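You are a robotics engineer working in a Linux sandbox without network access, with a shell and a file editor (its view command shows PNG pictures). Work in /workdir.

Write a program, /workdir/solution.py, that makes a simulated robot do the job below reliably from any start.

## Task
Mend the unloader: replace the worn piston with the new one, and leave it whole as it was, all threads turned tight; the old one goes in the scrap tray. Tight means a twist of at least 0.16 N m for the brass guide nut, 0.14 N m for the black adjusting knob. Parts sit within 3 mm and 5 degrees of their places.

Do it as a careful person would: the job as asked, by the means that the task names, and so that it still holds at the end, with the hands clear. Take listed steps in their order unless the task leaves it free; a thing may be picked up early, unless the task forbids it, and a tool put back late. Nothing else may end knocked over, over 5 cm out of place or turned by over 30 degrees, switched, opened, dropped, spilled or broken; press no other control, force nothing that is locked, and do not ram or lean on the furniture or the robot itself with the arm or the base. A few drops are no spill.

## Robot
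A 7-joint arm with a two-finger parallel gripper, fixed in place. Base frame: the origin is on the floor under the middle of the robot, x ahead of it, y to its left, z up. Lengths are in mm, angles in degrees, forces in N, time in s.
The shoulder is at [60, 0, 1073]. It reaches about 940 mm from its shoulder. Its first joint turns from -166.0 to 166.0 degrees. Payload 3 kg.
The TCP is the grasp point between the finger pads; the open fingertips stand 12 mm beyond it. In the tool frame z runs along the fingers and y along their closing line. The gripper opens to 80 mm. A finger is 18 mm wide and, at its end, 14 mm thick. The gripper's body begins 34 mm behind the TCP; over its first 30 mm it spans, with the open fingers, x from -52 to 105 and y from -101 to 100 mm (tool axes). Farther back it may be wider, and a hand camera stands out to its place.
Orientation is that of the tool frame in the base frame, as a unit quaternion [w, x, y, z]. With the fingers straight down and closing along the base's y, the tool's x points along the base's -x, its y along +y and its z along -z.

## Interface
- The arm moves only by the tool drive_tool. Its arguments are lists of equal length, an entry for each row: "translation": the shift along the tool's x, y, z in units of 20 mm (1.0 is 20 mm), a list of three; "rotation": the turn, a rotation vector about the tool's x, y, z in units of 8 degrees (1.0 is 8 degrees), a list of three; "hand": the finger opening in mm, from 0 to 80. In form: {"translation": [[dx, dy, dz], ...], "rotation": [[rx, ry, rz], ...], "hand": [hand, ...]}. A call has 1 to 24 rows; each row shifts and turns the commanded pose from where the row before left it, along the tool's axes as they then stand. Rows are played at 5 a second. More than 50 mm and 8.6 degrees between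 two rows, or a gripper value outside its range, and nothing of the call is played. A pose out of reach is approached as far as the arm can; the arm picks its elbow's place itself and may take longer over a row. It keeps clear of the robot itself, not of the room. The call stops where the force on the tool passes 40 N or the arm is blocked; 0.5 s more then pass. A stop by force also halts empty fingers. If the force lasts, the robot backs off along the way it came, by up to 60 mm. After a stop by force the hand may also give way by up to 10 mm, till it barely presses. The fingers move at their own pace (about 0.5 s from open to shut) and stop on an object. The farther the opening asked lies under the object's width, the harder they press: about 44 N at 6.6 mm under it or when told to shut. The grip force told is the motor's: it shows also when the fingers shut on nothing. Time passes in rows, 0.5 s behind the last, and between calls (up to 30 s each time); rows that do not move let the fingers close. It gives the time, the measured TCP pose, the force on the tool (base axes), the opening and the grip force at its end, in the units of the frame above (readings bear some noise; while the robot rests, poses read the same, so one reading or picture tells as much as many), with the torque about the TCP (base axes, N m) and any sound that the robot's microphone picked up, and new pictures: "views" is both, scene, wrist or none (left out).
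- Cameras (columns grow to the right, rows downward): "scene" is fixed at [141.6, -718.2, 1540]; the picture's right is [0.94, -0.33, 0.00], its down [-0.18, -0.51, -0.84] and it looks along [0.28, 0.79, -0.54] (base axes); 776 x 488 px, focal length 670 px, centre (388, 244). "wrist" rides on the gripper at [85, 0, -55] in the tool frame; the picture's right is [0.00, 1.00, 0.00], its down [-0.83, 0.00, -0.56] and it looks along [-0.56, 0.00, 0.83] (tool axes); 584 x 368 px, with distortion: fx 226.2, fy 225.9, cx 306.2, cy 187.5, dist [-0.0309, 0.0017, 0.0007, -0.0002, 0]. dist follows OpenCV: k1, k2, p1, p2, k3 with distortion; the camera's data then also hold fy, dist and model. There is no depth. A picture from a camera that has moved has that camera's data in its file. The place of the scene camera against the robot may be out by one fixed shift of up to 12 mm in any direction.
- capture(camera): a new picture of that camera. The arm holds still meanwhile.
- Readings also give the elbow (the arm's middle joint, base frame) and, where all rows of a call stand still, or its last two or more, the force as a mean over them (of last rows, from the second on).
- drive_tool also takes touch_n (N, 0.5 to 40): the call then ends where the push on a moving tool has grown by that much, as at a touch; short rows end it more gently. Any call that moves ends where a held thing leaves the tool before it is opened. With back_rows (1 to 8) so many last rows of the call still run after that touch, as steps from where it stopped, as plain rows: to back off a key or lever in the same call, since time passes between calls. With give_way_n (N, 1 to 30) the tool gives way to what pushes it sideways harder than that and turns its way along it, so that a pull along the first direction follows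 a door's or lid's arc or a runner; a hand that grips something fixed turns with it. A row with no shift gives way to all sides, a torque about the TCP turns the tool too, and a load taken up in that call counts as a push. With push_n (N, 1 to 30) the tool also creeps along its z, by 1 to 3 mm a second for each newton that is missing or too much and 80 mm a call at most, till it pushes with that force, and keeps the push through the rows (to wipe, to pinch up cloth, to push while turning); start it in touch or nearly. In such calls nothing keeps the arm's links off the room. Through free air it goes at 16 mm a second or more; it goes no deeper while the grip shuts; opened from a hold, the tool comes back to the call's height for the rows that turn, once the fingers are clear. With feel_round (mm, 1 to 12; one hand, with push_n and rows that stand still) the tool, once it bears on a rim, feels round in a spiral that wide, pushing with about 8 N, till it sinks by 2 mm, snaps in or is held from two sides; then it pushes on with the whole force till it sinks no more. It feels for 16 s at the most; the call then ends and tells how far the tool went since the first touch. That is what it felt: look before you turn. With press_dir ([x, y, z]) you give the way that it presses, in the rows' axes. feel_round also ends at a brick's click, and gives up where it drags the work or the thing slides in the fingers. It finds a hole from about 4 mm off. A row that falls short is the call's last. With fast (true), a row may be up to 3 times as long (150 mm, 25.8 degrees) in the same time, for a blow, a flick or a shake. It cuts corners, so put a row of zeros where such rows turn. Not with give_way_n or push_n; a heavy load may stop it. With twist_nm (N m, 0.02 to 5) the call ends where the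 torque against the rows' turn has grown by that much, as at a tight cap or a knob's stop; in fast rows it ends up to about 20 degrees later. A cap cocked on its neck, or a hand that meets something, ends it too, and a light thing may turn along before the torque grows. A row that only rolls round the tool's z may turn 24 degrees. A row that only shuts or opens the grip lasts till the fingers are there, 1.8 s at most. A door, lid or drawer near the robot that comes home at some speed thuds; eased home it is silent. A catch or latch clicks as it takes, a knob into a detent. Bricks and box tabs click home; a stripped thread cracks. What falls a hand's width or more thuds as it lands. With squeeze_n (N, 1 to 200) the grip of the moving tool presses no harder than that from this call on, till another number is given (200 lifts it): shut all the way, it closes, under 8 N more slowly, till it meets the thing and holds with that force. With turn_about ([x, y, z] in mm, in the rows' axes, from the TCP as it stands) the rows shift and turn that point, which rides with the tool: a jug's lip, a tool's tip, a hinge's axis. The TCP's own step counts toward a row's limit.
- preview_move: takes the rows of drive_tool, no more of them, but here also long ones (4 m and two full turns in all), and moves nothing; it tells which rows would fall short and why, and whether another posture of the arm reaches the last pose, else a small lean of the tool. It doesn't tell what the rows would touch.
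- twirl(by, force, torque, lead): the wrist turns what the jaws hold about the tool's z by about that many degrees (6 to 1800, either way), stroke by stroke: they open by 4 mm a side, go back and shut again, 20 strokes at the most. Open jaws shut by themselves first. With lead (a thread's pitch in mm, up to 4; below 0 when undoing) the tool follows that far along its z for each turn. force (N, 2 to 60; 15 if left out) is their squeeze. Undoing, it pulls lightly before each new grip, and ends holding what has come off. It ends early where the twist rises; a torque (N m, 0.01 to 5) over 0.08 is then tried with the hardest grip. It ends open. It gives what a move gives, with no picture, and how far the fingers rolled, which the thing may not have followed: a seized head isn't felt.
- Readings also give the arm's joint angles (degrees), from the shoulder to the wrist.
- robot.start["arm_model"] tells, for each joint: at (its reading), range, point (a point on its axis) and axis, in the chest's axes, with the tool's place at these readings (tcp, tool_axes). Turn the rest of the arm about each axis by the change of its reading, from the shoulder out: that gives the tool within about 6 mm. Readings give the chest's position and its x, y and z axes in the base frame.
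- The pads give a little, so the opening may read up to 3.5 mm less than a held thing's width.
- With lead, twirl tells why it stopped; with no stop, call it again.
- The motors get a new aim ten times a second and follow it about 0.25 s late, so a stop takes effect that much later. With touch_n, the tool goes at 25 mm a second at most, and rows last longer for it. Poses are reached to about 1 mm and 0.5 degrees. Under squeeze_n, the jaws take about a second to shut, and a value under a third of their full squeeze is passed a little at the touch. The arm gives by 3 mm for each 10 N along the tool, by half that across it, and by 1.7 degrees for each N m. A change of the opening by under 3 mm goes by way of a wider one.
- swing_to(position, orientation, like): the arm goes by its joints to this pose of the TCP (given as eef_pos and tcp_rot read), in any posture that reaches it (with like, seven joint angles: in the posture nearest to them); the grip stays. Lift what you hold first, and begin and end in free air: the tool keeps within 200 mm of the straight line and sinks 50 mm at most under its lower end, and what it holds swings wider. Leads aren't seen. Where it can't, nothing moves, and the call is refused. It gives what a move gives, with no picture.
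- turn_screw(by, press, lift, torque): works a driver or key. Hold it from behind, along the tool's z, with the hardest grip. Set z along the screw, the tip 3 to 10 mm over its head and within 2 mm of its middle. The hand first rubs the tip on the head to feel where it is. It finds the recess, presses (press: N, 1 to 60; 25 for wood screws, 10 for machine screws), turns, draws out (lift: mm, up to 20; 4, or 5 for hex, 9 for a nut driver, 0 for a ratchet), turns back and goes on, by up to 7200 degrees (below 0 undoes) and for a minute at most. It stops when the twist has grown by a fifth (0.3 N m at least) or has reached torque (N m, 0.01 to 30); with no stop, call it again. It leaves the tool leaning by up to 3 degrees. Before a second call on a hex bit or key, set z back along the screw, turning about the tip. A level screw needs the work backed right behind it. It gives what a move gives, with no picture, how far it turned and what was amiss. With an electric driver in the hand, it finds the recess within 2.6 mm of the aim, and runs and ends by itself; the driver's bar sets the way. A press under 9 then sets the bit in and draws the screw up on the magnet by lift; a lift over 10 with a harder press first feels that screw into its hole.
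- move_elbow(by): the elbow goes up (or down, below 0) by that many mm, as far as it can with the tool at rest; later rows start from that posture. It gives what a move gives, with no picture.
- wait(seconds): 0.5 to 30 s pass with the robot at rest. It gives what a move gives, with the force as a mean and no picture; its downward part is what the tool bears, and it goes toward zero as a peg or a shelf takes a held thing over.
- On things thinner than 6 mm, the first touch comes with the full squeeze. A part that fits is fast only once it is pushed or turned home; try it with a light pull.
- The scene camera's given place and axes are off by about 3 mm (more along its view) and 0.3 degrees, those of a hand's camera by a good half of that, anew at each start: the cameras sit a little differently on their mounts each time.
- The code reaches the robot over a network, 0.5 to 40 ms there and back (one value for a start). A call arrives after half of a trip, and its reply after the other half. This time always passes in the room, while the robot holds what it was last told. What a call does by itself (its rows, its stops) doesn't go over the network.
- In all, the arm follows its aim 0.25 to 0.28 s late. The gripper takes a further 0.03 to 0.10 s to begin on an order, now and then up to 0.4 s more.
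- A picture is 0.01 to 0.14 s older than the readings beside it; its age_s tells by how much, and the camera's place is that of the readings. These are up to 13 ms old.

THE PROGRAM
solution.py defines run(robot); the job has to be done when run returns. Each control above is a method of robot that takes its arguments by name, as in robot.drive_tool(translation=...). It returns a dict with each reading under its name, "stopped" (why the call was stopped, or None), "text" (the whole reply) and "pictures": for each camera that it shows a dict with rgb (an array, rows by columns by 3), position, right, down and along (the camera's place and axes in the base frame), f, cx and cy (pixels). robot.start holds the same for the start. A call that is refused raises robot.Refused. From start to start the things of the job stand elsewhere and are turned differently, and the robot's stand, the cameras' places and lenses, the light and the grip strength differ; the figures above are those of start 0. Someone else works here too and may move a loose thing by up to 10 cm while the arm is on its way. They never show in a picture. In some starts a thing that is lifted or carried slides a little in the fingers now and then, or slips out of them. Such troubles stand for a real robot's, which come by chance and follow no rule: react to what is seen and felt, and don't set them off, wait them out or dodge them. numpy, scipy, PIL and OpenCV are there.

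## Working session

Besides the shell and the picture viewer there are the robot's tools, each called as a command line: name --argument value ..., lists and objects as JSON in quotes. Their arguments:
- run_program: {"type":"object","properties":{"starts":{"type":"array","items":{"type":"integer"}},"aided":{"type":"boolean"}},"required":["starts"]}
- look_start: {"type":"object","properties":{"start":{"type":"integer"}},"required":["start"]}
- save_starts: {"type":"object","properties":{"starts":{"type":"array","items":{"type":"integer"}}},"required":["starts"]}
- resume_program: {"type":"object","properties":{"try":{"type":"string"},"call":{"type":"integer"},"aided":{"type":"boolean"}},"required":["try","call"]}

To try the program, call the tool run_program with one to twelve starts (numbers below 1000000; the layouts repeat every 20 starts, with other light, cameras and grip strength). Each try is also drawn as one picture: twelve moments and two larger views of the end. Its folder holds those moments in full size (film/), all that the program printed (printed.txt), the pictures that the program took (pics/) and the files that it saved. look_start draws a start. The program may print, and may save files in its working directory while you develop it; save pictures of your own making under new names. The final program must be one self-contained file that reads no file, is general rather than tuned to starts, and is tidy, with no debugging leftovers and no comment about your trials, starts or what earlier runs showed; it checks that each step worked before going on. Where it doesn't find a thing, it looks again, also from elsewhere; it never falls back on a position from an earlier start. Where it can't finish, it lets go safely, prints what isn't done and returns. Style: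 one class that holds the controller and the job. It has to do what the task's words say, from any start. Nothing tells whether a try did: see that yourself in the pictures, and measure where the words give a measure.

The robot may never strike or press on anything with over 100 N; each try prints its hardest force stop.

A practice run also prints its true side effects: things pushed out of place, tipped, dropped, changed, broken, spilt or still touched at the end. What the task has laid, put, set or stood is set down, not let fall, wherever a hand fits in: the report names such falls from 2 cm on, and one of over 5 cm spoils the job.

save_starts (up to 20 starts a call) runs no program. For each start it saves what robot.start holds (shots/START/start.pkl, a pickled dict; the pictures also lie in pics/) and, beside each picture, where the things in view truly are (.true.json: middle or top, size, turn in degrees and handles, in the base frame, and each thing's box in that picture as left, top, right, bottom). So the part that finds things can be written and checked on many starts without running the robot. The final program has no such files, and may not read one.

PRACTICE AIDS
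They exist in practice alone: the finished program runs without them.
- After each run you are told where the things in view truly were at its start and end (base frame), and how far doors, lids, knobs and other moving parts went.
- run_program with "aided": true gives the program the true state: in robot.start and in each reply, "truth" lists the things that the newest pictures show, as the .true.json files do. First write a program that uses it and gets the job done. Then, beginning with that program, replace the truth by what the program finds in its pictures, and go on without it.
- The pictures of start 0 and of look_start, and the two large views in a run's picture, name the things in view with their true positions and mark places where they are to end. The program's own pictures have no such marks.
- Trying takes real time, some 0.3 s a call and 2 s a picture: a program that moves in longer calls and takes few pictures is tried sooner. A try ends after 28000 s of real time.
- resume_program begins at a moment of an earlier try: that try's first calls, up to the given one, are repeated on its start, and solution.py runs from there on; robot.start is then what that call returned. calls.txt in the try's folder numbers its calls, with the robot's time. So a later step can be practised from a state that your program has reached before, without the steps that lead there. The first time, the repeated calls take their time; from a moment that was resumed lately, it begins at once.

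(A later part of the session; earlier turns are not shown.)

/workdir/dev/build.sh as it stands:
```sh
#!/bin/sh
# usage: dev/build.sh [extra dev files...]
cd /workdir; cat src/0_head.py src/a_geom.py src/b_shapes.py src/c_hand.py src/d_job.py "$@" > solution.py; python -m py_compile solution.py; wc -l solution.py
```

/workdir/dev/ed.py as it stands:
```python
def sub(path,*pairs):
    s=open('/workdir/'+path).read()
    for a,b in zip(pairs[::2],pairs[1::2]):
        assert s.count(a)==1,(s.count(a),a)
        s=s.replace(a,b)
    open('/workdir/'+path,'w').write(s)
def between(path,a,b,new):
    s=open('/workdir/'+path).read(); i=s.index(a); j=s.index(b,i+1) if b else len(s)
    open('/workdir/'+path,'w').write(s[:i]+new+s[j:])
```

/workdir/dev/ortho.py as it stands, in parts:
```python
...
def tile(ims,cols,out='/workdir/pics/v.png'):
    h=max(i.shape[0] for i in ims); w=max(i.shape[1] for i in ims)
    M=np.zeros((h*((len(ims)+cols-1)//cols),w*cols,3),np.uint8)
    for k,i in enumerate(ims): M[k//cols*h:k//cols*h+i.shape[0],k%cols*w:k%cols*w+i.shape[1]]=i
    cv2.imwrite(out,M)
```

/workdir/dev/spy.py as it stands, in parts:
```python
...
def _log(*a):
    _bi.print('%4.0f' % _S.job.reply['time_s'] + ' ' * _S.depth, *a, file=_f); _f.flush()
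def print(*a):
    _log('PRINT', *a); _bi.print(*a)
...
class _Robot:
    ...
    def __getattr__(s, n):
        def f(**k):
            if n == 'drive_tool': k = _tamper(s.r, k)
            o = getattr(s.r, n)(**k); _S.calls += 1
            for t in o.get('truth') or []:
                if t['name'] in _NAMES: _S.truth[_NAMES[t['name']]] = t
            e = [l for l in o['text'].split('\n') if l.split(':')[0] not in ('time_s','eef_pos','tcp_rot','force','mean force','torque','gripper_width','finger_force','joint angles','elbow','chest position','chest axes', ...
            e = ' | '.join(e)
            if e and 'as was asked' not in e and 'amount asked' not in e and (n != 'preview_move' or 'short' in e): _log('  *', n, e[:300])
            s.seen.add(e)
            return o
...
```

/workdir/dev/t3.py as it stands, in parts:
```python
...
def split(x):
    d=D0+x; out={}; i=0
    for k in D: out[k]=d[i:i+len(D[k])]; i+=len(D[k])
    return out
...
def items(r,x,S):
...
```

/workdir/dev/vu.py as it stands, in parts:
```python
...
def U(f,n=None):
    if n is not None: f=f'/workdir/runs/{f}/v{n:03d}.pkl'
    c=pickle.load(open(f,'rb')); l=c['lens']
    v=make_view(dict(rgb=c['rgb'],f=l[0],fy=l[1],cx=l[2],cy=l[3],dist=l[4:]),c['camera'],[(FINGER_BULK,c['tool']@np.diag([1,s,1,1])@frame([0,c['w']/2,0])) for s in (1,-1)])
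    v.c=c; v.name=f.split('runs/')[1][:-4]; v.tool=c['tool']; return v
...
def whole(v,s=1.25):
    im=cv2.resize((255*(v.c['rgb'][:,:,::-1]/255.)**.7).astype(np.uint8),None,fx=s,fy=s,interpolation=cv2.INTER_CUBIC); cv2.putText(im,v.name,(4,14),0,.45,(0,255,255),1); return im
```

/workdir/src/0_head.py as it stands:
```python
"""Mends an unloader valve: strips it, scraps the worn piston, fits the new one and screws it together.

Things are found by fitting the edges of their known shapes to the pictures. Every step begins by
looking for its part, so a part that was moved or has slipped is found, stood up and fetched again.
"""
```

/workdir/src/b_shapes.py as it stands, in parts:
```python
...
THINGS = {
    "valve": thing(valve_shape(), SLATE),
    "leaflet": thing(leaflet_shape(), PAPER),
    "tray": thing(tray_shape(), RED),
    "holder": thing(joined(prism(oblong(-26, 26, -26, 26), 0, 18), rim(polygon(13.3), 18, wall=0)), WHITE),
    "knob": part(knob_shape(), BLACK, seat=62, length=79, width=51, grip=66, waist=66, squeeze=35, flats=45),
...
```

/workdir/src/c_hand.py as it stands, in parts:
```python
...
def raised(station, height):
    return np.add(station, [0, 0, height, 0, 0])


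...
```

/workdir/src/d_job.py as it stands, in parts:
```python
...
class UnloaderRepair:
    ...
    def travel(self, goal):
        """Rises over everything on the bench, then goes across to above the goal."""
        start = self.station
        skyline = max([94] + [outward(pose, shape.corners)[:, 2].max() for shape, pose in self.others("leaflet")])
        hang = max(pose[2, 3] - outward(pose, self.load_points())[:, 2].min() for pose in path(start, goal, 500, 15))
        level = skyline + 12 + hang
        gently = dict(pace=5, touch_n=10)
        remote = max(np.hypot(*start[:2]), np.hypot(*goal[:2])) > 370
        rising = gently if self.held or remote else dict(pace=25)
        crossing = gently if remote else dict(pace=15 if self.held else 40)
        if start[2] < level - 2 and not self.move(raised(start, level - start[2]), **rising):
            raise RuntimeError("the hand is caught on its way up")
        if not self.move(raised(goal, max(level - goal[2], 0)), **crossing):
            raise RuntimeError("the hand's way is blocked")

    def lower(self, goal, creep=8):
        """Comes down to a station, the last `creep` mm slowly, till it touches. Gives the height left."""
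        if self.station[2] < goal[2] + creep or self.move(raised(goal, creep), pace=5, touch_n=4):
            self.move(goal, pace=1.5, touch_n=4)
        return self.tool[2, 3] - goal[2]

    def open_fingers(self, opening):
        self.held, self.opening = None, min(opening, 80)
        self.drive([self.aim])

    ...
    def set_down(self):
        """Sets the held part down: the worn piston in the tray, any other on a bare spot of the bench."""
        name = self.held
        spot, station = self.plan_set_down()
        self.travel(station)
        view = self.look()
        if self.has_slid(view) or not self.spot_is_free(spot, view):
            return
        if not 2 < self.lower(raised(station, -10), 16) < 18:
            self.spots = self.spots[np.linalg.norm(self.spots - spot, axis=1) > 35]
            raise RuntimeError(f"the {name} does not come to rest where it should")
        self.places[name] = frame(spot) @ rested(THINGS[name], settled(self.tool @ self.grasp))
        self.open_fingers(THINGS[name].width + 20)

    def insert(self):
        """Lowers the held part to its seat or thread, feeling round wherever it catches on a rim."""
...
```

```bash
cd /workdir/dev; python - <<'E'
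from vu import *
tile([whole(U('023_start115',n)) for n in (60,61,62,63)],2)
E
sed -n 1,30p ortho.py; grep -h "has_slid" ../runs/023_*/log.txt | cut -c1-200 | head -70
```

```text
import pickle, numpy as np, cv2, glob
def proj(c,P):
    d=np.asarray(P,float)-c['position']; z=d@c['along']; x=d@c['right']/z; y=d@c['down']/z
    k1,k2,p1,p2,k3=c.get('dist',[0]*5); r=x*x+y*y; s=1+k1*r+k2*r*r
    return np.stack([c['f']*(x*s+2*p1*x*y+p2*(r+2*x*x))+c['cx'], c.get('fy',c['f'])*(y*s+p1*(r+2*y*y)+2*p2*x*y)+c['cy']],-1)
def ortho(c,o,ex,ey,h,s,grid=10):
    u=np.arange(-h*s,h*s+1)/s; X,Y=np.meshgrid(u,u)
    P=np.array(o,float)+X[...,None]*np.array(ex)+Y[...,None]*np.array(ey)
    q=proj(c,P).astype(np.float32)
    im=cv2.remap(c['rgb'][:,:,::-1],q[...,0]-.5,q[...,1]-.5,cv2.INTER_CUBIC)
    im=(255*(im/255.)**.6).astype(np.uint8)
    for g in range(-h//grid*grid,h+1,grid):
        for g2 in range(-h//grid*grid,h+1,grid):
            cv2.circle(im,(int((g+h)*s),int((g2+h)*s)),2 if g==0 or g2==0 else 1,(0,255,0),-1)
    return im
def L(run,n): return pickle.load(open(glob.glob(f'/workdir/runs/{run}/{n}.pkl')[0],'rb'))
def T(c,name): return [t for t in c['truth'] if name in t['name']][0]
def tile(ims,cols,out='/workdir/pics/v.png'):
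    h=max(i.shape[0] for i in ims); w=max(i.shape[1] for i in ims)
    M=np.zeros((h*((len(ims)+cols-1)//cols),w*cols,3),np.uint8)
    for k,i in enumerate(ims): M[k//cols*h:k//cols*h+i.shape[0],k%cols*w:k%cols*w+i.shape[1]]=i
    cv2.imwrite(out,M)
 142  has_slid view -> False m=0.70 [-119.9    1.4  183.5] lean 1 hd 67 fit [-120.5    1.2  184. ] lean 1 hd 67 TRUE [-120.2    1.2  184.3] tilt 0 yaw 113.0 
 173  has_slid view -> False m=0.59 [-118.6 -160.4  149.5] lean 0 hd -0 fit [-117.  -160.6  148.6] lean 3 hd 0 TRUE [-119.1 -160.8  150.3] tilt 0 yaw -90.0 
 208  has_slid view -> False m=0.53 [-120.7 -239.2  158.5] lean 0 hd -0 fit [-122.1 -239.1  159.8] lean 2 hd 0 TRUE [-121.  -238.8  159.3] tilt 0 yaw -90.0 
 296  has_slid view -> False m=0.71 [-119.2 -320.   155.4] lean 0 hd 61 fit [-120.1 -319.9  158.3] lean 2 hd 61 TRUE [-118.9 -319.8  157.3] tilt 0 yaw 120.0 
 330  has_slid view -> False m=0.52 [-69.2 165.6 154.7] lean 0 hd 0 fit [-70.9 165.8 156.8] lean 2 hd 0 TRUE [-69.3 166.2 155.3] tilt 0 yaw -90.0 
 365   has_slid view -> False m=0.60 [ -1.3  -0.  156.7] lean 0 hd -0 fit [ -0.3  -0.  156.1] lean 1 hd -0 TRUE [ -2.2   0.3 156.3] tilt 0 yaw -90.0 
 414   has_slid view -> False m=0.67 [ -1.6   1.6 156.3] lean 0 hd -150 fit [ -1.4   1.5 154.8] lean 2 hd -150 TRUE [ -1.2   1.3 155.3] tilt 2 yaw -90.0 
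 570   has_slid view -> False m=0.54 [  0.5   1.4 158.9] lean 0 hd -2 fit [ -1.2   1.5 160. ] lean 8 hd -180 TRUE [ -0.2   1.3 159.3] tilt 0 yaw -90.0 
 616   has_slid view -> False m=0.61 [  3.4  -1.8 149.7] lean 0 hd -0 fit [  4.6  -1.8 149.7] lean 2 hd -0 TRUE [  3.8  -1.7 150.3] tilt 0 yaw -90.0 
 655   has_slid view -> False m=0.69 [  0.7  -0.6 181.5] lean 0 hd -130 fit [  1.2  -0.7 182. ] lean 1 hd -130 TRUE [  0.8  -0.7 182.3] tilt 0 yaw -90.0 
 149  has_slid view -> False m=0.76 [-119.9   -0.2  182.7] lean 0 hd 67 fit [-120.7   -0.2  183.7] lean 2 hd 67 TRUE [-120.1   -0.6  183.4] tilt 0 yaw 113.0 
 179  has_slid view -> False m=0.64 [-120.1 -159.6  149.5] lean 0 hd -0 fit [-119.2 -159.7  149.1] lean 0 hd -0 TRUE [-120.1 -159.6  150.4] tilt 0 yaw -90.0 
 214  has_slid view -> False m=0.43 [-120.2 -240.2  158.2] lean 0 hd -0 fit [-123.3 -240.3  160.9] lean 5 hd -0 TRUE [-120.1 -241.6  158.4] tilt 0 yaw -90.0 
 304  has_slid view -> False m=0.71 [-119.8 -319.2  155.1] lean 0 hd 60 fit [-119.7 -319.3  155.4] lean 0 hd 60 TRUE [-120.  -319.6  155.4] tilt 0 yaw 120.0 
 338  has_slid view -> False m=0.55 [-82.  160.9 152.4] lean 0 hd 0 fit [-83.7 161.1 154.4] lean 2 hd 0 TRUE [-82.1 161.4 152.4] tilt 0 yaw -90.0 
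 372   has_slid view -> False m=0.55 [  0.8   0.6 154.8] lean 0 hd -1 fit [  2.7   0.6 149.7] lean 5 hd -1 TRUE [ -0.1   0.4 155.4] tilt 0 yaw -90.0 
 421   has_slid view -> False m=0.74 [  0.5  -0.1 156.7] lean 0 hd -150 fit [  1.   -0.4 157.5] lean 0 hd -150 TRUE [  0.9  -0.6 157.4] tilt 0 yaw -90.0 
 538   has_slid view -> False m=0.53 [  0.6  -1.5 159.9] lean 0 hd 1 fit [ -1.3  -1.5 161.2] lean 5 hd 1 TRUE [ -0.1  -1.6 160.4] tilt 0 yaw -90.0 
 646   has_slid view -> False m=0.58 [ -1.8  -0.8 149.2] lean 0 hd -1 fit [ -1.3  -0.8 148.8] lean 3 hd -1 TRUE [ -1.1  -0.6 149.4] tilt 0 yaw -76.0 
 686   has_slid view -> False m=0.74 [ -0.3  -1.1 183.3] lean 0 hd -136 fit [  0.4  -1.4 184. ] lean 2 hd -136 TRUE [ -0.1  -0.6 183.4] tilt 0 yaw -90.0 
 141  has_slid view -> False m=0.58 [-119.7    0.5  183.3] lean 1 hd 68 fit [-119.4    0.2  185.6] lean 2 hd 68 TRUE [-120.1   -0.8  185.4] tilt 0 yaw 113.0 
 173  has_slid view -> False m=0.60 [-120.2 -160.3  147.8] lean 0 hd 0 fit [-118.5 -160.3  146.8] lean 0 hd 0 TRUE [-120.1 -160.8  148.4] tilt 0 yaw -90.0 
 207  has_slid view -> False m=0.45 [-120.6 -239.8  159.2] lean 0 hd 0 fit [-123.5 -239.7  161.2] lean 9 hd 180 TRUE [-121.1 -238.8  160.4] tilt 0 yaw -90.0 
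 298  has_slid view -> False m=0.62 [-121.2 -320.6  154.6] lean 0 hd 60 fit [-121.7 -320.7  156.5] lean 1 hd 60 TRUE [-121.1 -320.8  156.4] tilt 0 yaw 120.0 
 332  has_slid view -> False m=0.57 [-77.  171.8 156.2] lean 0 hd 0 fit [-78.4 171.7 158.2] lean 1 hd 0 TRUE [-77.1 172.2 156.4] tilt 0 yaw -90.0 
 367   has_slid view -> False m=0.58 [  0.8  -0.6 153.9] lean 0 hd -0 fit [  0.5  -0.7 156. ] lean 2 hd -0 TRUE [ -0.1  -0.8 154.4] tilt 0 yaw -90.0 
 415   has_slid view -> False m=0.68 [  0.9  -1.4 155.8] lean 0 hd -151 fit [  1.2  -1.5 156.4] lean 1 hd -151 TRUE [  0.9  -0.8 156.4] tilt 0 yaw -90.0 
 611   has_slid view -> False m=0.55 [  0.3  -1.3 159.5] lean 0 hd -1 fit [ -1.7  -1.3 160.9] lean 4 hd -1 TRUE [ -1.1  -0.8 160.4] tilt 0 yaw -91.0 
 657   has_slid view -> False m=0.58 [  1.5   1.6 151. ] lean 0 hd -0 fit [ -0.2   1.6 152.1] lean 2 hd -0 TRUE [  0.9   1.2 151.4] tilt 0 yaw -90.0 
 695   has_slid view -> False m=0.26 [ -2.   -7.9 186.9] lean 3 hd -136 fit [ -0.9  -9.  176.3] lean 3 hd -136 TRUE [-11.1  -9.8 173.4] tilt 19 yaw -90.0 
 769  has_slid view -> False m=0.31 [-120.7    0.1  185.7] lean 0 hd 67 fit [-113.8    0.2  176.2] lean 11 hd -179 TRUE [-110.1    7.2  169.4] tilt 25 yaw 114.0 
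 784  has_slid view -> False m=0.22 [-120.3  -38.7  183.6] lean 0 hd 67 fit [-114.2  -38.7  174.7] lean 8 hd 179 TRUE [-110.1  -31.8  167.4] tilt 24 yaw 114.0 
 800  has_slid view -> False m=0.23 [-120.5   40.   186.9] lean 0 hd 67 fit [-115.2   40.   181.8] lean 7 hd -178 TRUE [-111.1   47.2  171.4] tilt 23 yaw 114.0 
 816  has_slid view -> False m=0.16 [-120.1  -80.4  184.5] lean 0 hd 67 fit [-120.6  -80.4  172.7] lean 1 hd 67 TRUE [-111.1  -72.8  168.4] tilt 22 yaw 113.0 
 831  has_slid view -> False m=0.15 [-121.8 -120.3  184.1] lean 0 hd 67 fit [-119.6 -120.3  170.8] lean 2 hd 67 TRUE [-114.1 -112.8  168.4] tilt 21 yaw 113.0 
 847  has_slid view -> False m=0.17 [-150.7  -19.4  184.4] lean 0 hd 67 fit [-146.4  -19.4  179.3] lean 4 hd 67 TRUE [-143.1  -11.8  168.4] tilt 21 yaw 113.0 
 862  has_slid view -> False m=0.20 [-150.    20.4  184.1] lean 0 hd 67 fit [-147.    20.4  170.8] lean 3 hd 67 TRUE [-142.1   27.2  168.4] tilt 20 yaw 113.0 
 879  has_slid view -> False m=0.15 [-120.3 -160.3  183.3] lean 0 hd 67 fit [-123.7 -160.3  179.5] lean 9 hd 1 TRUE [-113.1 -152.8  167.4] tilt 19 yaw 113.0 
 895  has_slid view -> False m=0.19 [-149.7  -61.   184.4] lean 0 hd 67 fit [-147.   -61.   180.4] lean 2 hd 67 TRUE [-143.1  -53.8  168.4] tilt 19 yaw 113.0 
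 911  has_slid view -> False m=0.21 [-120.5 -201.   184.5] lean 0 hd 67 fit [-119.3 -201.   173.3] lean 3 hd 67 TRUE [-114.1 -193.8  168.4] tilt 18 yaw 113.0 
 927  has_slid view -> False m=0.20 [-149.5 -100.4  181.9] lean 0 hd 67 fit [-146.1 -100.4  178. ] lean 2 hd 67 TRUE [-144.1  -94.8  163.4] tilt 15 yaw 112.0 
 943  has_slid view -> False m=0.21 [-119.4 -240.4  182. ] lean 0 hd 67 fit [-116.1 -240.3  170.1] lean 3 hd 67 TRUE [-114.1 -235.8  163.4] tilt 13 yaw 112.0 
 959  has_slid view -> False m=0.22 [-148.8 -139.3  181.4] lean 0 hd 67 fit [-147.9 -139.3  175.7] lean 3 hd 67 TRUE [-144.1 -134.8  162.4] tilt 12 yaw 112.0 
 975  has_slid view -> False m=0.18 [-120.8 -281.2  184.3] lean 0 hd 67 fit [-117.6 -281.3  172. ] lean 2 hd 67 TRUE [-117.1 -277.8  165.4] tilt 10 yaw 112.0 
 991  has_slid view -> False m=0.25 [-149.7 -179.7  182.2] lean 0 hd 67 fit [-151.1 -179.7  175.9] lean 0 hd 67 TRUE [-146.1 -175.8  163.4] tilt 9 yaw 112.0 
1008  has_slid view -> False m=0.16 [-119.3 -319.1  183.2] lean 0 hd 67 fit [-122.6 -319.1  183.7] lean 9 hd 2 TRUE [-116.1 -315.8  163.4] tilt 9 yaw 112.0 
1023  has_slid view -> False m=0.25 [-148.9 -219.2  182.4] lean 0 hd 67 fit [-151.4 -219.1  178.7] lean 12 hd -1 TRUE [-146.1 -215.8  163.4] tilt 8 yaw 112.0 
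1038  has_slid view -> False m=0.18 [-149.3 -260.1  183.5] lean 0 hd 67 fit [-149.3 -260.1  171.7] lean 1 hd 67 TRUE [-147.1 -256.8  164.4] tilt 7 yaw 112.0 
1053  has_slid view -> False m=0.21 [-150.4 -299.7  181. ] lean 0 hd 67 fit [-152.3 -299.8  169.8] lean 2 hd 67 TRUE [-149.1 -296.8  162.4] tilt 6 yaw 112.0 
 143  has_slid view -> False m=0.73 [-120.    -0.2  183.2] lean 0 hd 67 fit [-120.7   -0.   184.6] lean 2 hd 67 TRUE [-120.1    0.2  184.2] tilt 0 yaw 114.0 
 173  has_slid view -> False m=0.62 [-119.9 -161.3  148.9] lean 0 hd -0 fit [-123.1 -161.3  151.5] lean 2 hd -0 TRUE [-120.  -160.8  149.2] tilt 0 yaw -90.0 
 207  has_slid view -> False m=0.57 [-120.4 -240.   158.7] lean 0 hd -0 fit [-121.7 -240.   159.5] lean 7 hd -180 TRUE [-119.9 -239.8  159.2] tilt 0 yaw -90.0 
 293  has_slid view -> False m=0.72 [-120.1 -318.9  155.7] lean 0 hd 60 fit [-120.8 -318.8  156.7] lean 1 hd 60 TRUE [-119.8 -318.8  156.2] tilt 0 yaw 120.0 
 326  has_slid view -> False m=0.64 [-30.2 194.2 153.2] lean 0 hd 0 fit [-31.7 194.2 155.2] lean 2 hd 0 TRUE [-30.3 194.3 153.2] tilt 0 yaw -90.0 
 362   has_slid view -> True m=0.62 [ -2.5   0.3 153.6] lean 0 hd -0 fit [ -0.8   0.3 151.9] lean 1 hd -0 TRUE [ -2.1   0.3 153.2] tilt 0 yaw -90.0 
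 410   has_slid view -> False m=0.70 [  0.    0.3 155.9] lean 0 hd -150 fit [  0.1   0.2 156.1] lean 0 hd -150 TRUE [ -0.1   0.3 156.2] tilt 0 yaw -90.0 
 538   has_slid view -> False m=0.57 [  1.1   1.3 159.3] lean 0 hd 0 fit [  4.9   1.3 158.3] lean 7 hd 179 TRUE [  0.9   1.3 160.2] tilt 0 yaw -90.0 
 583   has_slid view -> False m=0.66 [ -1.2  -0.5 148.7] lean 0 hd 0 fit [ -1.9  -0.5 149. ] lean 5 hd 0 TRUE [ -1.1  -0.7 149.2] tilt 0 yaw -90.0 
 621   has_slid view -> False m=0.53 [  0.2   0.3 183.5] lean 0 hd -138 fit [ -0.5   0.6 183.6] lean 4 hd -138 TRUE [ -0.1   0.3 184.2] tilt 0 yaw -93.0 
 141  has_slid view -> False m=0.74 [-119.4   -0.   183.5] lean 0 hd 68 fit [-120.1   -0.   184.9] lean 1 hd 68 TRUE [-119.3    0.   184.6] tilt 0 yaw 114.0 
 172  has_slid view -> False m=0.69 [-119.5 -159.7  149.4] lean 0 hd -0 fit [-119.4 -159.6  149.8] lean 1 hd 0 TRUE [-120.4 -159.   150.6] tilt 0 yaw -90.0 
 207  has_slid view -> False m=0.53 [-121.4 -239.   157.7] lean 0 hd -0 fit [-123.  -238.9  159.4] lean 0 hd 0 TRUE [-121.4 -239.   158.6] tilt 0 yaw -90.0 
 297  has_slid view -> False m=0.70 [-119.7 -320.   155.4] lean 1 hd 60 fit [-119.7 -319.8  156.4] lean 1 hd 60 TRUE [-119.4 -320.   156.6] tilt 0 yaw 121.0 
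 332  has_slid view -> False m=0.58 [-99.2 214.2 154.8] lean 0 hd -0 fit [-100.9  214.4  156.7] lean 1 hd -0 TRUE [-100.2  215.   155.6] tilt 0 yaw -90.0 
 367   has_slid view -> False m=0.62 [  0.5  -0.4 155. ] lean 0 hd 90 fit [ -1.2  -0.4 156.8] lean 1 hd 90 TRUE [ -0.3  -0.  155.6] tilt 0 yaw -90.0 
 416   has_slid view -> False m=0.73 [  0.1   0.8 158.1] lean 0 hd -151 fit [  0.8   0.4 159.1] lean 1 hd -151 TRUE [ -0.3   1.  158.6] tilt 0 yaw -90.0 
 546   has_slid view -> False m=0.48 [ -0.6   0.3 159.1] lean 0 hd -2 fit [ -1.8   0.3 160.2] lean 2 hd -2 TRUE [ -1.3  -0.  159.6] tilt 0 yaw -90.0 
 593   has_slid view -> False m=0.67 [  1.3  -1.5 150.3] lean 0 hd 2 fit [  3.1  -1.5 149.7] lean 3 hd 2 TRUE [  0.7  -1.  151.6] tilt 0 yaw -90.0 
 672   has_slid view -> False m=0.74 [ -0.5   0.9 183.3] lean 0 hd 180 fit [  0.5   0.5 184.5] lean 2 hd 180 TRUE [ -0.3   1.  184.6] tilt 0 yaw -91.0 
```

View /workdir/pics/v.png

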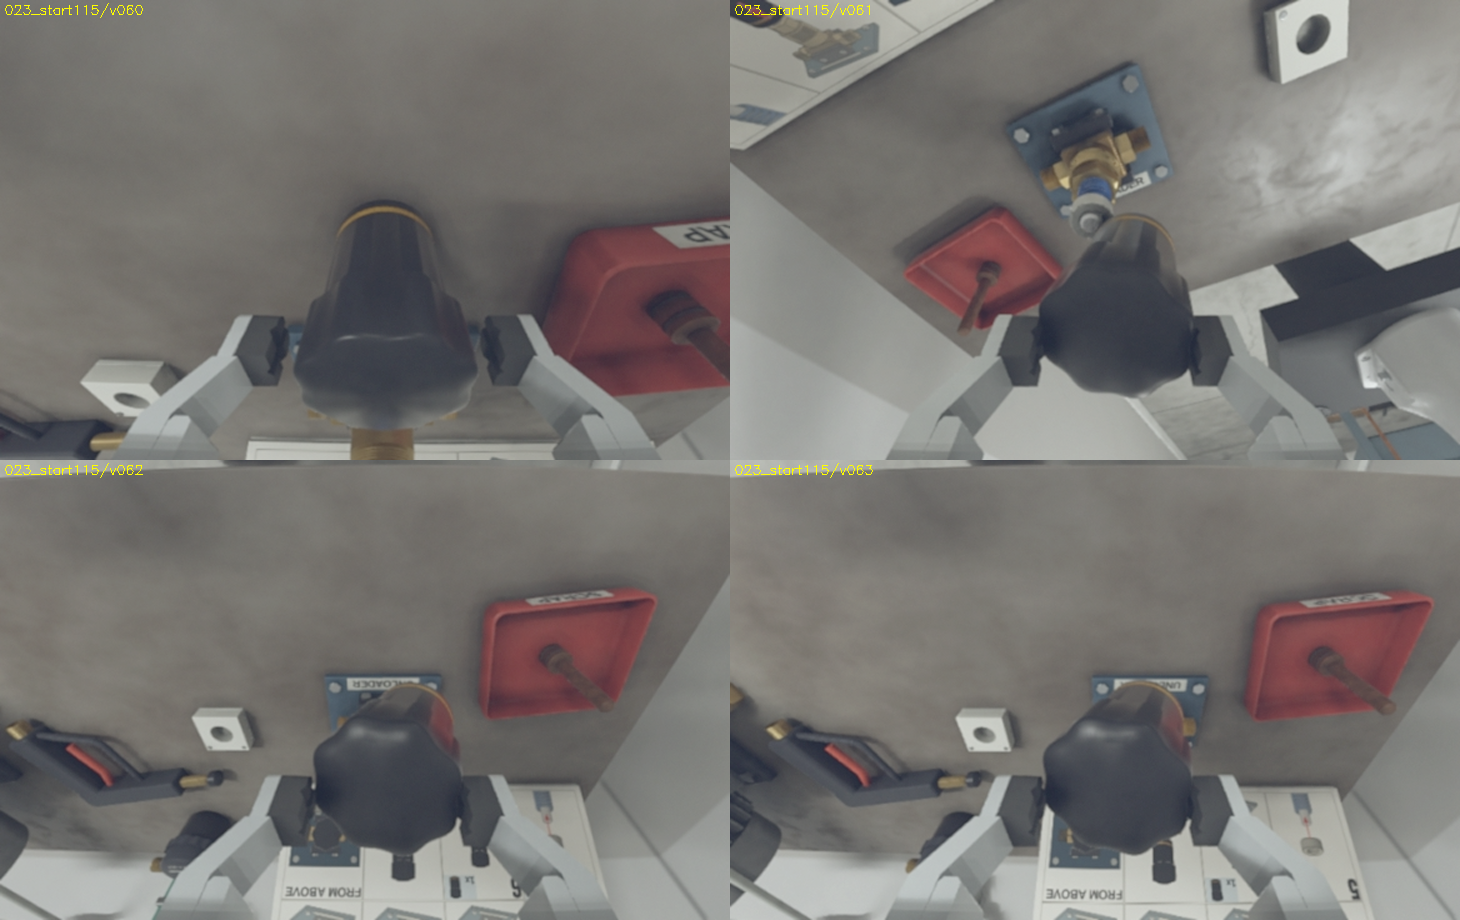

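```bash
cd /workdir/runs; ls 022_start117/pics | head -8; cat 022_start117/pics/$(ls 022_start117/pics | grep json | sed -n 3p); echo; python - <<'E'
import glob,json,numpy as np
for s in (117,118):
    T=[l.split() for l in open(f'022_start{s}/calls.txt')]
    t=[0]+[float(x[1]) for x in T]
    print(s,' '.join(f"{i+1}:{t[i+1]-t[i]:.1f}{'' if x[3]=='drive_tool' else x[3][0]}{' '.join(x[4:])}" for i,x in enumerate(T)))
E
grep -n -B6 -A12 "slipped" 023_start114/log.txt | cut -c1-250
```

```text
000_scene.json
000_scene.png
000_wrist.json
000_wrist.png
006_wrist.json
006_wrist.png
008_wrist.json
008_wrist.png
{"position": [364.2, 204.2, 1081.7], "right": [0.0008, 1.0, 0.0009], "down": [0.8267, -0.0011, 0.5626], "along": [0.5626, 0.0003, -0.8267], "f": 226.2, "cx": 306.2, "cy": 187.5, "fy": 225.9, "dist": [-0.0309, 0.0017, 0.0007, -0.0002, 0], "model": "radial", "age_s": 0.032}
117 1:9.8 2:3.9 3:3.9 4:0.8 5:2.7 6:0.8 7:1.5 8:0.7 9:3.2 10:0.7 11:3.1 12:0.7 13:5.0 14:0.7 15:2.1 16:0.8 17:3.1 18:0.7 19:2.8 20:0.7 21:5.1 22:0.7 23:2.8 24:0.7 25:3.3 26:0.7 27:8.7 28:1.5 29:1.8 30:0.7 31:1.6 32:1.0 33:1.9 34:2.1 35:0.9 36:1.0 37:1.1 38:2.5 39:0.9 40:0.9 41:2.6 42:1.6 43:2.5 44:0.9 45:1.0 46:2.5 47:1.1 48:2.6 49:1.0 50:0.9 51:2.5 52:1.7 53:2.5 54:1.1 55:0.9 56:2.6 57:1.6 58:2.5 59:1.4 60:0.9 61:2.5 62:1.7 63:2.3 64:2.9 65:1.7 66:0.1p 67:3.7 68:4.9 69:0.7 70:3.7 71:3.3 72:2.2 73:0.9 74:1.5 75:0.9 76:0.9 77:0.8 78:1.6 79:0.7 80:1.0 81:1.0 82:1.3 83:2.1 84:1.7 85:0.1p 86:1.9 87:3.5 88:0.7 89:3.7 90:3.3 91:2.1 92:0.9 93:1.9 94:1.0 95:0.9 96:0.7 97:2.0 98:0.7 99:1.0 100:1.7 101:2.6 102:2.1 103:1.5 104:0.0p 105:3.0 106:4.3 107:0.7 108:3.7 109:3.3 110:2.0 111:1.0 112:2.0 113:0.9 114:1.0 115:0.7 116:2.7 117:0.7 118:1.6 119:1.3 120:2.9 121:2.2 122:0.9 123:1.0 124:1.1 125:2.5 126:0.7 127:0.9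 128:2.6 129:1.1 130:2.5 131:0.9 132:1.0 133:2.5 134:1.1 135:2.8 136:0.9 137:1.0 138:2.5 139:1.1 140:2.5 141:1.4 142:0.9 143:2.6 144:1.7 145:2.5 146:0.9 147:0.9 148:2.5 149:1.2 150:2.3 151:2.9 152:1.7 153:0.1p 154:3.5 155:5.3 156:0.8 157:3.6 158:3.3 159:2.1 160:0.9 161:2.0 162:1.0 163:0.9 164:0.7 165:2.7 166:0.7 167:1.0 168:1.2 169:2.1 170:2.1 171:1.1 172:0.1p 173:3.5 174:3.5 175:0.7 176:5.0 177:1.9 178:0.9 179:1.2 180:0.9 181:0.9 182:0.7 183:2.9 184:0.7 185:0.1p 186:0.9 187:1.1 188:1.2 189:0.7 190:2.4 191:1.9 192:0.7 193:1.0 194:1.2 195:4.9 196:3.3 197:0.7 198:1.3 199:4.1 200:3.9 201:3.5 202:0.9 203:1.1 204:0.9 205:1.1 206:0.8 207:2.7 208:0.7 209:0.1p 210:0.9 211:0.9 212:5.1 213:1.0 214:0.7 215:1.4 216:1.9 217:0.8 218:1.2 219:3.5 220:3.5 221:5.3 222:0.8 223:1.0 224:4.2 225:4.1 226:3.9 227:3.2 228:1.7 229:1.6 230:0.9 231:1.8 232:0.9 233:2.5 234:1.1 235:4.1 236:1.7 237:1.0 238:2.7 239:1.1 240:2.6 241:0.9 242:1.0 243:2.6 244:1.2 245:2.5 246:0.9 247:0.9 248:2.5 249:1.2 250:2.5 251:0.9 252:0.9 253:2.7 254:1.1 255:2.3 256:6.5 257:7.4 258:2.0 259:6.9 260:1.4 261:0.9 262:2.5 263:1.1 264:5.7 265:5.0 266:4.9 267:3.6 268:5.0 269:6.1 270:4.9 271:1.9 272:3.3 273:1.6 274:1.3 275:1.7 276:0.9 277:0.8 278:2.2 279:0.7 280:0.1p 281:0.9 282:0.9 283:4.9 284:1.0 285:0.7 286:2.0 287:1.9 288:0.7 289:1.8 290:3.5 291:3.6 292:4.3 293:0.7 294:1.0 295:4.8 296:4.5 297:0.9 298:1.1 299:0.9 300:1.1 301:0.8 302:1.8 303:0.7 304:0.1p 305:0.9 306:1.6 307:3.1 308:2.9 309:0.9 310:0.8 311:1.4 312:1.9 313:0.7 314:1.7 315:3.5 316:3.5 317:3.5 318:0.8 319:1.0 320:5.1 321:1.0 322:0.9 323:0.9 324:0.9 325:0.7 326:1.6 327:0.7 328:0.2p 329:0.9 330:1.5 331:3.0 332:0.9 333:0.7 334:2.3 335:1.9 336:0.7 337:1.3 338:3.5 339:3.5 340:4.8 341:0.7 342:1.1 343:4.3 344:4.3 345:3.8 346:3.1 347:1.9 348:1.5 349:1.0 350:1.3 351:1.0 352:2.5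 353:1.2 354:2.5 355:0.9 356:0.9 357:2.5 358:1.2 359:2.5 360:1.3 361:0.9 362:2.6 363:1.1 364:2.5 365:0.9 366:1.0 367:2.5 368:1.1 369:2.5 370:0.9 371:1.0 372:2.5 373:1.1 374:2.3 375:5.0 376:5.3 377:1.8 378:1.3 379:0.9 380:1.1 381:1.4 382:0.9 383:0.7 384:1.8 385:0.7 386:2.2
118 1:6.5 2:4.2 3:4.0 4:0.7 5:2.4 6:0.7 7:1.8 8:0.7 9:3.2 10:0.7 11:3.2 12:0.7 13:5.0 14:0.7 15:2.0 16:0.8 17:3.1 18:0.8 19:2.7 20:0.8 21:5.1 22:0.8 23:2.9 24:0.7 25:3.7 26:0.8 27:8.8 28:0.7 29:1.8 30:0.8 31:1.5 32:0.8 33:1.9 34:2.2 35:0.9 36:1.0 37:1.5 38:2.6 39:0.9 40:1.0 41:2.7 42:1.6 43:2.5 44:1.0 45:0.9 46:2.6 47:1.7 48:2.6 49:1.1 50:1.0 51:2.5 52:1.4 53:2.6 54:1.4 55:0.9 56:2.6 57:1.3 58:2.6 59:0.7 60:1.0 61:2.6 62:1.6 63:2.3 64:3.0 65:1.7 66:0.1p 67:3.5 68:5.0 69:0.7 70:3.8 71:3.3 72:2.2 73:0.9 74:1.6 75:0.9 76:0.8 77:0.7 78:1.7 79:0.7 80:1.1 81:1.5 82:1.4 83:2.1 84:1.8 85:0.0p 86:2.0 87:3.5 88:0.8 89:3.6 90:3.4 91:2.3 92:0.9 93:2.0 94:0.9 95:1.0 96:0.7 97:1.8 98:0.8 99:1.0 100:2.0 101:2.5 102:2.2 103:1.7 104:0.1p 105:3.1 106:4.4 107:0.7 108:3.7 109:3.4 110:2.0 111:0.9 112:2.0 113:0.9 114:1.0 115:0.7 116:2.3 117:0.7 118:1.7 119:1.5 120:3.0 121:2.3 122:1.0 123:0.9 124:1.8 125:2.5 126:1.4 127:0.9 128:2.6 129:1.3 130:2.6 131:0.9 132:1.0 133:2.5 134:1.6 135:2.5 136:1.0 137:0.9 138:2.6 139:1.3 140:2.6 141:1.0 142:1.0 143:2.5 144:1.4 145:2.5 146:1.0 147:0.9 148:2.6 149:1.3 150:2.4 151:2.9 152:1.7 153:0.1p 154:3.6 155:5.3 156:0.8 157:3.7 158:3.3 159:2.2 160:1.0 161:1.9 162:0.9 163:1.0 164:0.7 165:2.7 166:0.7 167:1.1 168:1.9 169:2.2 170:2.1 171:1.2 172:0.0p 173:3.6 174:3.9 175:0.8 176:4.9 177:2.0 178:0.9 179:1.2 180:0.9 181:1.2 182:0.7 183:3.1 184:0.7 185:0.2p 186:0.9 187:1.2 188:1.1 189:0.8 190:2.4 191:1.9 192:0.8 193:1.3 194:4.9 195:3.4 196:0.7 197:1.1 198:3.9 199:4.0 200:3.8 201:1.0 202:1.1 203:1.0 204:1.1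 205:0.8 206:2.8 207:0.7 208:0.2p 209:0.9 210:0.9 211:5.2 212:1.0 213:0.7 214:1.4 215:2.0 216:0.7 217:1.7 218:3.5 219:3.6 220:5.3 221:0.8 222:1.1 223:4.3 224:4.2 225:3.7 226:3.2 227:1.8 228:1.5 229:0.9 230:0.9 231:1.0 232:2.5 233:1.4 234:2.5 235:1.2 236:1.0 237:2.5 238:1.4 239:2.5 240:1.4 241:0.9 242:2.6 243:1.5 244:3.0 245:0.7 246:1.0 247:2.6 248:1.6 249:3.3 250:1.4 251:0.9 252:2.6 253:1.5 254:2.4 255:6.1 256:5.0 257:2.2 258:5.0 259:1.8 260:0.9 261:2.6 262:1.3 263:7.0 264:6.1 265:5.0 266:4.5 267:5.0 268:5.8 269:4.9 270:1.9 271:3.8 272:1.2 273:1.3 274:1.8 275:0.9 276:0.8 277:2.2 278:0.8 279:0.1p 280:0.9 281:1.6 282:4.9 283:1.0 284:0.7 285:2.0 286:2.0 287:0.7 288:1.7 289:3.5 290:3.6 291:4.3 292:0.8 293:1.0 294:4.8 295:4.5 296:1.0 297:1.3 298:1.0 299:0.9 300:0.8 301:2.0 302:0.7 303:0.1p 304:0.9 305:1.8 306:3.1 307:3.0 308:0.9 309:0.8 310:1.4 311:2.0 312:0.7 313:1.9 314:3.5 315:3.6 316:3.5 317:0.8 318:1.0 319:5.4 320:1.0 321:0.9 322:1.0 323:0.9 324:0.7 325:1.7 326:0.7 327:0.2p 328:1.0 329:0.9 330:3.0 331:0.9 332:0.8 333:2.2 334:2.0 335:0.7 336:1.7 337:3.5 338:3.6 339:4.7 340:0.9 341:1.1 342:4.5 343:4.4 344:3.9 345:3.1 346:1.9 347:1.5 348:1.0 349:1.3 350:1.0 351:2.5 352:1.4 353:2.5 354:1.0 355:0.9 356:2.6 357:1.5 358:2.6 359:0.9 360:1.0 361:2.5 362:1.4 363:2.5 364:1.0 365:0.9 366:2.6 367:1.3 368:2.6 369:0.7 370:0.9 371:2.7 372:1.3 373:2.4 374:4.9 375:5.0 376:1.8 377:5.3 378:1.3 379:1.0 380:2.6 381:1.6 382:1.2 383:5.3 384:5.0 385:2.9 386:5.0 387:7.3 388:4.7 389:4.9 390:3.1 391:5.5 392:4.7 393:7.1 394:5.0 395:2.9 396:1.5 397:1.2 398:1.2 399:0.9 400:0.7 401:2.1 402:0.7 403:2.3
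206- 570   lower [-119.7 -159.7   15.     0.     0. ] 8 -> 0.5 [-119.5 -159.1   15.5    0.     0.1] F[0.1, 1.6, -0.1] Tz0.02 w45.0 g0.1 
207- 571   look 46 [-119.6 -159.1   15.5    0.     0.1]
208- 571   sight collar P[-119.7 -159.7    0. ] view -> True s=0.56 [-119.7 -159.9    5.5] lean 0 hd -1 TRUE [-120.1 -159.6    5.4] tilt 0 yaw -90.0 
209- 573   close_fingers collar -> None [-119.6 -159.1   15.5    0.     0.1] F[-0.4, 0.0, -0.5] Tz-0.01 w24.3 g22.8 
210- 573  > insert call 301
211- 580     * drive_tool heard: thud | stopped in row 10: the held thing left the tool; the commanded pose is now the measured one
212: 586 PRINT Setback: the collar slipped out of the fingers
213- 587 > put_on collar call 306
214- 590  look 47 [-121.1 -160.3  156.6   -0.1   -0.1]
215- 590  sight collar P[-119.7 -159.9    0. ] view -> False s=0.00 [-119.7 -159.9    5.5] lean 0 hd -1 TRUE [ -92.1 -134.6    5.4] tilt 0 yaw -78.0 
216- 593  look 48 [ -0.8  -1.  155.4  -0.1  -0.1]
217- 593  sight collar P[  0.   0. 117.] view -> False s=0.15 [-119.7 -159.9    5.5] lean 0 hd -1 TRUE [ -92.1 -134.6    5.4] tilt 0 yaw -78.0 
218- 596  look 49 [-120.2 -160.6  155.3   59.7   -0.1]
219- 596  sight collar P[-119.7 -159.9    0. ] view -> False s=0.00 [-119.7 -159.9    5.5] lean 0 hd -1 TRUE [ -92.1 -134.6    5.4] tilt 0 yaw -78.0 
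220- 599  look 50 [  2.1   0.2 155.   59.8  -0.2]
221- 599  sight collar P[  0.   0. 117.] view -> False s=0.11 [-119.7 -159.9    5.5] lean 0 hd -1 TRUE [ -92.1 -134.6    5.4] tilt 0 yaw -78.0 
222- 602  look 51 [-130.1  -39.3  248.6   -0.1   -0. ]
223- 602  search [(0.5, [-92.0, -135.0, 6.0], 0), (0.5, [-92.0, -135.0, 6.0], 0), (0.33, [-243.0, -135.0, 13.0], 90), (0.31, [-243.0, -135.0, 13.0], 90)] 3s
224- 610   look 52 [ -93.8 -134.6  157.1  130.1    0. ]
```

```bash
cd /workdir; cat > solution.py <<'E'
def run(robot):
    print(robot.start["text"])
    raise SystemExit(1)
E
cd runs; python - <<'E'
import glob,json,numpy as np
np.set_printoptions(suppress=True,precision=1)
for s,o in ((117,(540,250,722)),):
  for f in sorted(glob.glob(f'022_start{s}/pics/*wrist.json')):
    c=json.load(open(f)); R=np.c_[c['right'],c['down'],c['along']]
    M=np.array([[0,1,0],[-.8267,0,-.5626],[-.5626,0,.8267]]).T
    T=R@M.T; p=np.array(c['position'])-T@[85,0,-55]
    print(f[-14:-11],p-o,round(np.degrees(np.arctan2(T[1,1],T[0,1]))-90),end='; ')
E
```

```text
000 [ -54.8 -296.2  305.4] 0; 006 [-90.8 -45.8 304.7] 0; 008 [-92.2 -40.6 282.7] 0; 011 [ -1.4  -0.8 179.9] -22; 013 [ -1.6  -1.6 181.1] 67; 016 [ -2.1  -2.3 179.9] -202; 019 [-130.4  -40.7  250.4] 0; 021 [-127.3 -262.3  250.1] 0; 024 [ 51.  -80.8 231.1] 90; 026 [  0.7  19.7 229.1] -190; 029 [-130.2  149.7  250.6] 0; 031 [-131.   -40.1  251. ] 0; 034 [-129.7  -40.2  250. ] 0; 037 [  19.9 -189.7  163.7] 0; 039 [  1.1   0.7 164.6] 0; 089 [-119.7   -1.   207.7] 0; 098 [-119.8   -0.7  155.7] 0; 101 [  0.8  -2.2 154.6] 0; 111 [-120.1 -161.1  158.7] 0; 120 [-119.4 -160.6  155.7] 0; 123 [  0.9  -0.  157.6] 0; 133 [-118.  -240.3  161.5] 0; 142 [-118.6 -240.9  155.2] 0; 144 [ -0.6  -1.  153.7] 0; 188 [-120.  -319.9  173.7] 0; 197 [-119.7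 -320.3  155.3] 0; 199 [  0.   -0.9 154.7] 0; 209 [-28.5 193.6 182.2] 0; 217 [-28.7 192.  119.7] 0; 219 [  21.1 -191.5  119. ] 0; 224 [  21.1 -190.1  121.2] 0; 228 [  20.8 -190.1   77.9] 0; 233 [  0.1   0.1 183.8] 0; 243 [  0.5  -0.2 156.3] 0; 245 [-121.9 -321.7  153.1] 0; 252 [-120.4 -321.    50.7] 0; 255 [-120.  -320.7   30.2] 0; 260 [ -0.6  -0.3 173.9] -210; 320 [  0.7  -0.1 155.3] 0; 322 [-118.  -239.3  154.7] 0; 329 [-117.5 -239.8   54.2] 0; 332 [-117.3 -240.3   17.1] 0; 337 [ -0.6  -0.7 161.4] 0; 346 [ -0.5  -1.2 155.2] 0; 348 [-117.6 -160.9  155.8] 0; 355 [-119.3 -160.4   38.3] 0; 358 [-119.3 -160.2   14.8] 0; 364 [  0.4  -1.  156.6] 0; 371 [  0.2  -0.6 154.8] 0; 373 [-120.5   -0.5  156.8] 0; 379 [-119.4    0.5  103.5] 1; 382 [-119.5    0.1   65.4] 1; 388 [  0.1   0.9 208.4] -204; 432 [  0.5   0.1 164.2] 0; 434 [-27.6 191.3 165.4] 0; 
```

resume_program --try "022_start117" --call 237

```text
start 117: the program crashed; ended at 443 s after 0 calls; force stops 0; side effects: none; picture: runs/024_start117/film.png
truly, at the start (base frame, mm): new piston middle [560.0, 60.0, 772.0], turned -90.0 degrees; black adjusting knob middle [540.0, 250.0, 823.0], turned -90.0 degrees; scrap top [511.0, 441.0, 726.0], turned -85.0 degrees; black spray gun middle [603.0, -87.0, 738.0], turned -80.0 degrees; brass hose nipple middle [370.0, -212.0, 739.0], turned -50.0 degrees; brass hose union middle [510.0, -244.0, 737.0], turned -110.0 degrees; black filter housing middle [770.0, -34.0, 766.0], turned -90.0 degrees
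truly, at the end (base frame, mm): new piston middle [540.0, 250.0, 808.0], turned 110.0 degrees; blue spring middle [421.0, 10.0, 736.0], turned -90.0 degrees; white thrust collar middle [421.0, 90.0, 727.0], turned -90.0 degrees; brass guide nut middle [540.0, 250.0, 803.0], turned -90.0 degrees; black adjusting knob middle [420.0, 251.0, 761.0], turned 114.0 degrees; worn piston middle [512.0, 443.0, 772.0], turned -90.0 degrees; scrap top [511.0, 441.0, 726.0], turned -85.0 degrees; unloader leaflet middle [722.0, 343.0, 855.0], turned -90.0 degrees; scrap tray middle [511.0, 441.0, 737.0], turned -85.0 degrees; black filter housing middle [770.0, -34.0, 766.0], turned -90.0 degrees; black spray gun middle [603.0, -87.0, 738.0], turned -80.0 degrees
time_s: 443.4
eef_pos: [539.8, 249.5, 820.6]
tcp_rot: [-0.001, 0.261, 0.965, -0.001]
force: [-0.3, 0.4, 0.4]
torque: [-0.01, -0.04, -0.02]
gripper_width: 44.4
finger_force: 0.0
joint angles: [10.3, 24.6, 16.0, 128.4, -13.9, 28.7, 67.4]
elbow: [255.6, 61.1, 1326.4]
joints allow a turn about the tool's z of: [100.0, -310.0]
chest position: [-0.1, 0.1, 1073.1]
chest axes: [[1.0, 0.0, 0.0], [0.0, 1.0, 0.0], [0.0, 0.0, 1.0]]
```

```bash
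cd /workdir/dev; python - <<'E'
from ed import *
sub('src/d_job.py','level = skyline + 12 + hang','level = skyline + hang + (28 if self.held else 12)',
'''        if not 2 < self.lower(raised(station, -10), 16) < 18:''','''        if not 2 < self.lower(raised(station, -10), 25) < 40:''',
'''        self.open_fingers(THINGS[name].width + 20)

    def insert''','''        self.open_fingers(self.reply["gripper_width"] + 4)
        self.open_fingers(THINGS[name].width + 20)

    def insert''')
sub('dev/spy.py',"""_log('  *', n, e[:300])""","""_log('  *', n, e[:300], *([o['force'], o['torque'], 'call', _S.calls, {a: b for a, b in k.items() if a not in ('translation','rotation','hand')}, np.sum(k['translation'],0)*20, np.sum(k['rotation'],0)*8] if n == 'drive_tool' else []))""")
E
cd ..; dev/build.sh dev/spy.py; grep -h " \* " runs/023*/log.txt | sed 's/[-0-9.]\+/N/g; s/^ *N *//' | sort | uniq -c | sort -rn | cut -c1-260 | head -20; grep -h "turn -" runs/023_start118/log.txt | cut -c1-150
```

```text
1170 solution.py
      1 * drive_tool stopped in row N: the held thing left the tool; the commanded pose is now the measured one
      1 * drive_tool heard: thud | stopped in row N: the held thing left the tool; the commanded pose is now the measured one
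 432   turn -180 0 16 -> True [ -0.8   0.4  98.5 -30.3  -0.1] F[-5.2, 0.6, 5.7] Tz0.07 w29.6 g33.7 
 447   turn -180.0 -0.8 21 -> True [ -0.5   0.2  98.4 -30.3  -0.1] F[-3.7, 1.4, 1.5] Tz0.08 w29.7 g32.9 
 456   turn -180.0 -0.8 21 -> True [ -0.6   0.1  98.3 -30.4  -0.1] F[-3.4, 0.9, 2.3] Tz0.07 w29.3 g32.0 
 466   turn -180.0 -0.8 21 -> True [ -1.2   0.4  98.2 -30.3   0.1] F[-6.7, 0.7, 4.1] Tz0.04 w29.5 g31.4 
 475   turn -180.0 -0.8 21 -> True [ -1.1   0.6  98.6 -30.2   0.1] F[-2.9, 0.2, 2.8] Tz0.08 w29.4 g31.4 
 483   turn -149.9 -0.6 21 -> True [-0.8  0.1 98.6 -0.2 -0.2] F[-0.1, 0.3, -0.4] Tz-0.06 w29.7 g30.9 
 488   turn -14 0 0.7 -> True [ -0.8   0.2  98.6 -14.   -0.1] F[-0.1, -0.7, 0.3] Tz0.12 w29.7 g31.2 
 494   turn -14 0 0.7 -> True [ -0.7   0.3  98.6 -27.8  -0.1] F[-0.7, 1.0, 1.2] Tz0.22 w29.7 g31.1 
 499   turn -14 0 0.7 -> False [ -0.8   0.5  98.6 -41.   -0.1] F[0.4, -0.5, -0.5] Tz0.07 w29.7 g31.3 
 507   turn -14 0 0.7 -> False [  0.2  -0.6  99.1 139.   -0.2] F[0.4, 1.0, 0.5] Tz0.07 w29.6 g32.3 
 689   turn -180 0 16 -> True [ -0.1  -0.  131.7 -23.6   0. ] F[-3.5, -0.9, 2.0] Tz0.05 w50.5 g33.7 
 702   turn -180.0 -0.8 21 -> True [ -0.7   0.1 127.4 -23.6   0.2] F[-3.4, 2.2, -0.2] Tz-0.03 w50.6 g32.5 
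 710   turn -180.0 -0.8 21 -> True [ -1.1   0.4 127.6 -23.6  -0.1] F[-3.2, 0.7, -0.1] Tz-0.04 w50.7 g32.8 
 719   turn -180.0 -0.8 21 -> True [ -0.7   0.1 127.9 -23.6   0. ] F[-3.1, 1.1, -0.3] Tz0.01 w50.5 g32.6 
 727   turn -180.0 -0.8 21 -> True [ -0.7   0.3 127.4 -23.7   0. ] F[-3.7, 1.7, 0.2] Tz-0.03 w50.5 g32.1 
 736   turn -149.9 -0.6 21 -> True [ -0.5  -0.  127.6   6.6   0.2] F[-2.8, 1.4, 0.2] Tz0.02 w50.6 g32.4 
 740   turn -14 0 0.7 -> True [ -0.5  -0.  127.5  -7.1   0.1] F[-4.5, 2.9, 0.0] Tz0.14 w50.6 g32.4 
 745   turn -14 0 0.7 -> True [ -0.4   0.1 127.5 -20.9   0. ] F[-4.1, 2.5, -0.3] Tz0.23 w50.6 g31.5 
 747   turn -14 0 0.7 -> False [ -0.4  -0.  127.5 -23.    0.1] F[-0.9, -0.1, -0.2] Tz0.03 w50.6 g32.0 
 752   turn -14 0 0.7 -> True [  1.5  -1.1 127.8 -35.3  -0.3] F[6.5, -2.0, 0.0] Tz1.17 w53.7 g37.6 
 760   turn -14 0 0.7 -> False [  0.1  -0.3 128.8 144.9   0.1] F[0.7, 0.2, -0.3] Tz0.06 w53.8 g32.7 
 765   turn -14 0 0.7 -> True [ -0.2  -0.1 128.8 132.4   0. ] F[-2.9, -0.1, -0.4] Tz0.92 w54.7 g36.7 
 770   turn -14 0 0.7 -> True [  0.1  -0.8 128.8 116.8   0. ] F[-0.8, -0.5, -0.4] Tz0.06 w52.0 g32.8 
 774   turn -14 0 0.7 -> False [ -0.   -0.5 128.8 113.1   0.1] F[-0.3, 0.8, 0.3] Tz-0.11 w50.7 g27.8 
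 779   turn -14 0 0.7 -> True [  0.4  -2.6 128.8 101.6   0.1] F[0.5, -4.4, 0.7] Tz1.59 w53.1 g38.5 
 786   turn -14 0 0.7 -> True [ -1.4  -9.9 128.8  86.4   0.2] F[-9.2, -21.8, 6.0] Tz0.89 w53.4 g38.3 
 790   turn -14 0 0.7 -> False [ -2.7 -11.6 128.6  82.1   0.3] F[-1.6, -1.6, -0.1] Tz0.2 w52.1 g33.4 
 795   turn -14 0 0.7 -> True [ -5.9 -13.7 128.5  68.9   0.2] F[-9.8, -9.2, 4.7] Tz0.4 w51.0 g27.3 
 798   turn -14 0 0.7 -> False [ -5.9 -12.8 128.9  66.7   0.4] F[0.1, 0.1, 0.7] Tz0.06 w50.5 g27.5 
 800   turn -14 0 0.7 -> False [ -5.9 -12.8 128.9  66.7   0.4] F[-0.3, 0.8, -0.2] Tz0.04 w50.5 g27.2 
```

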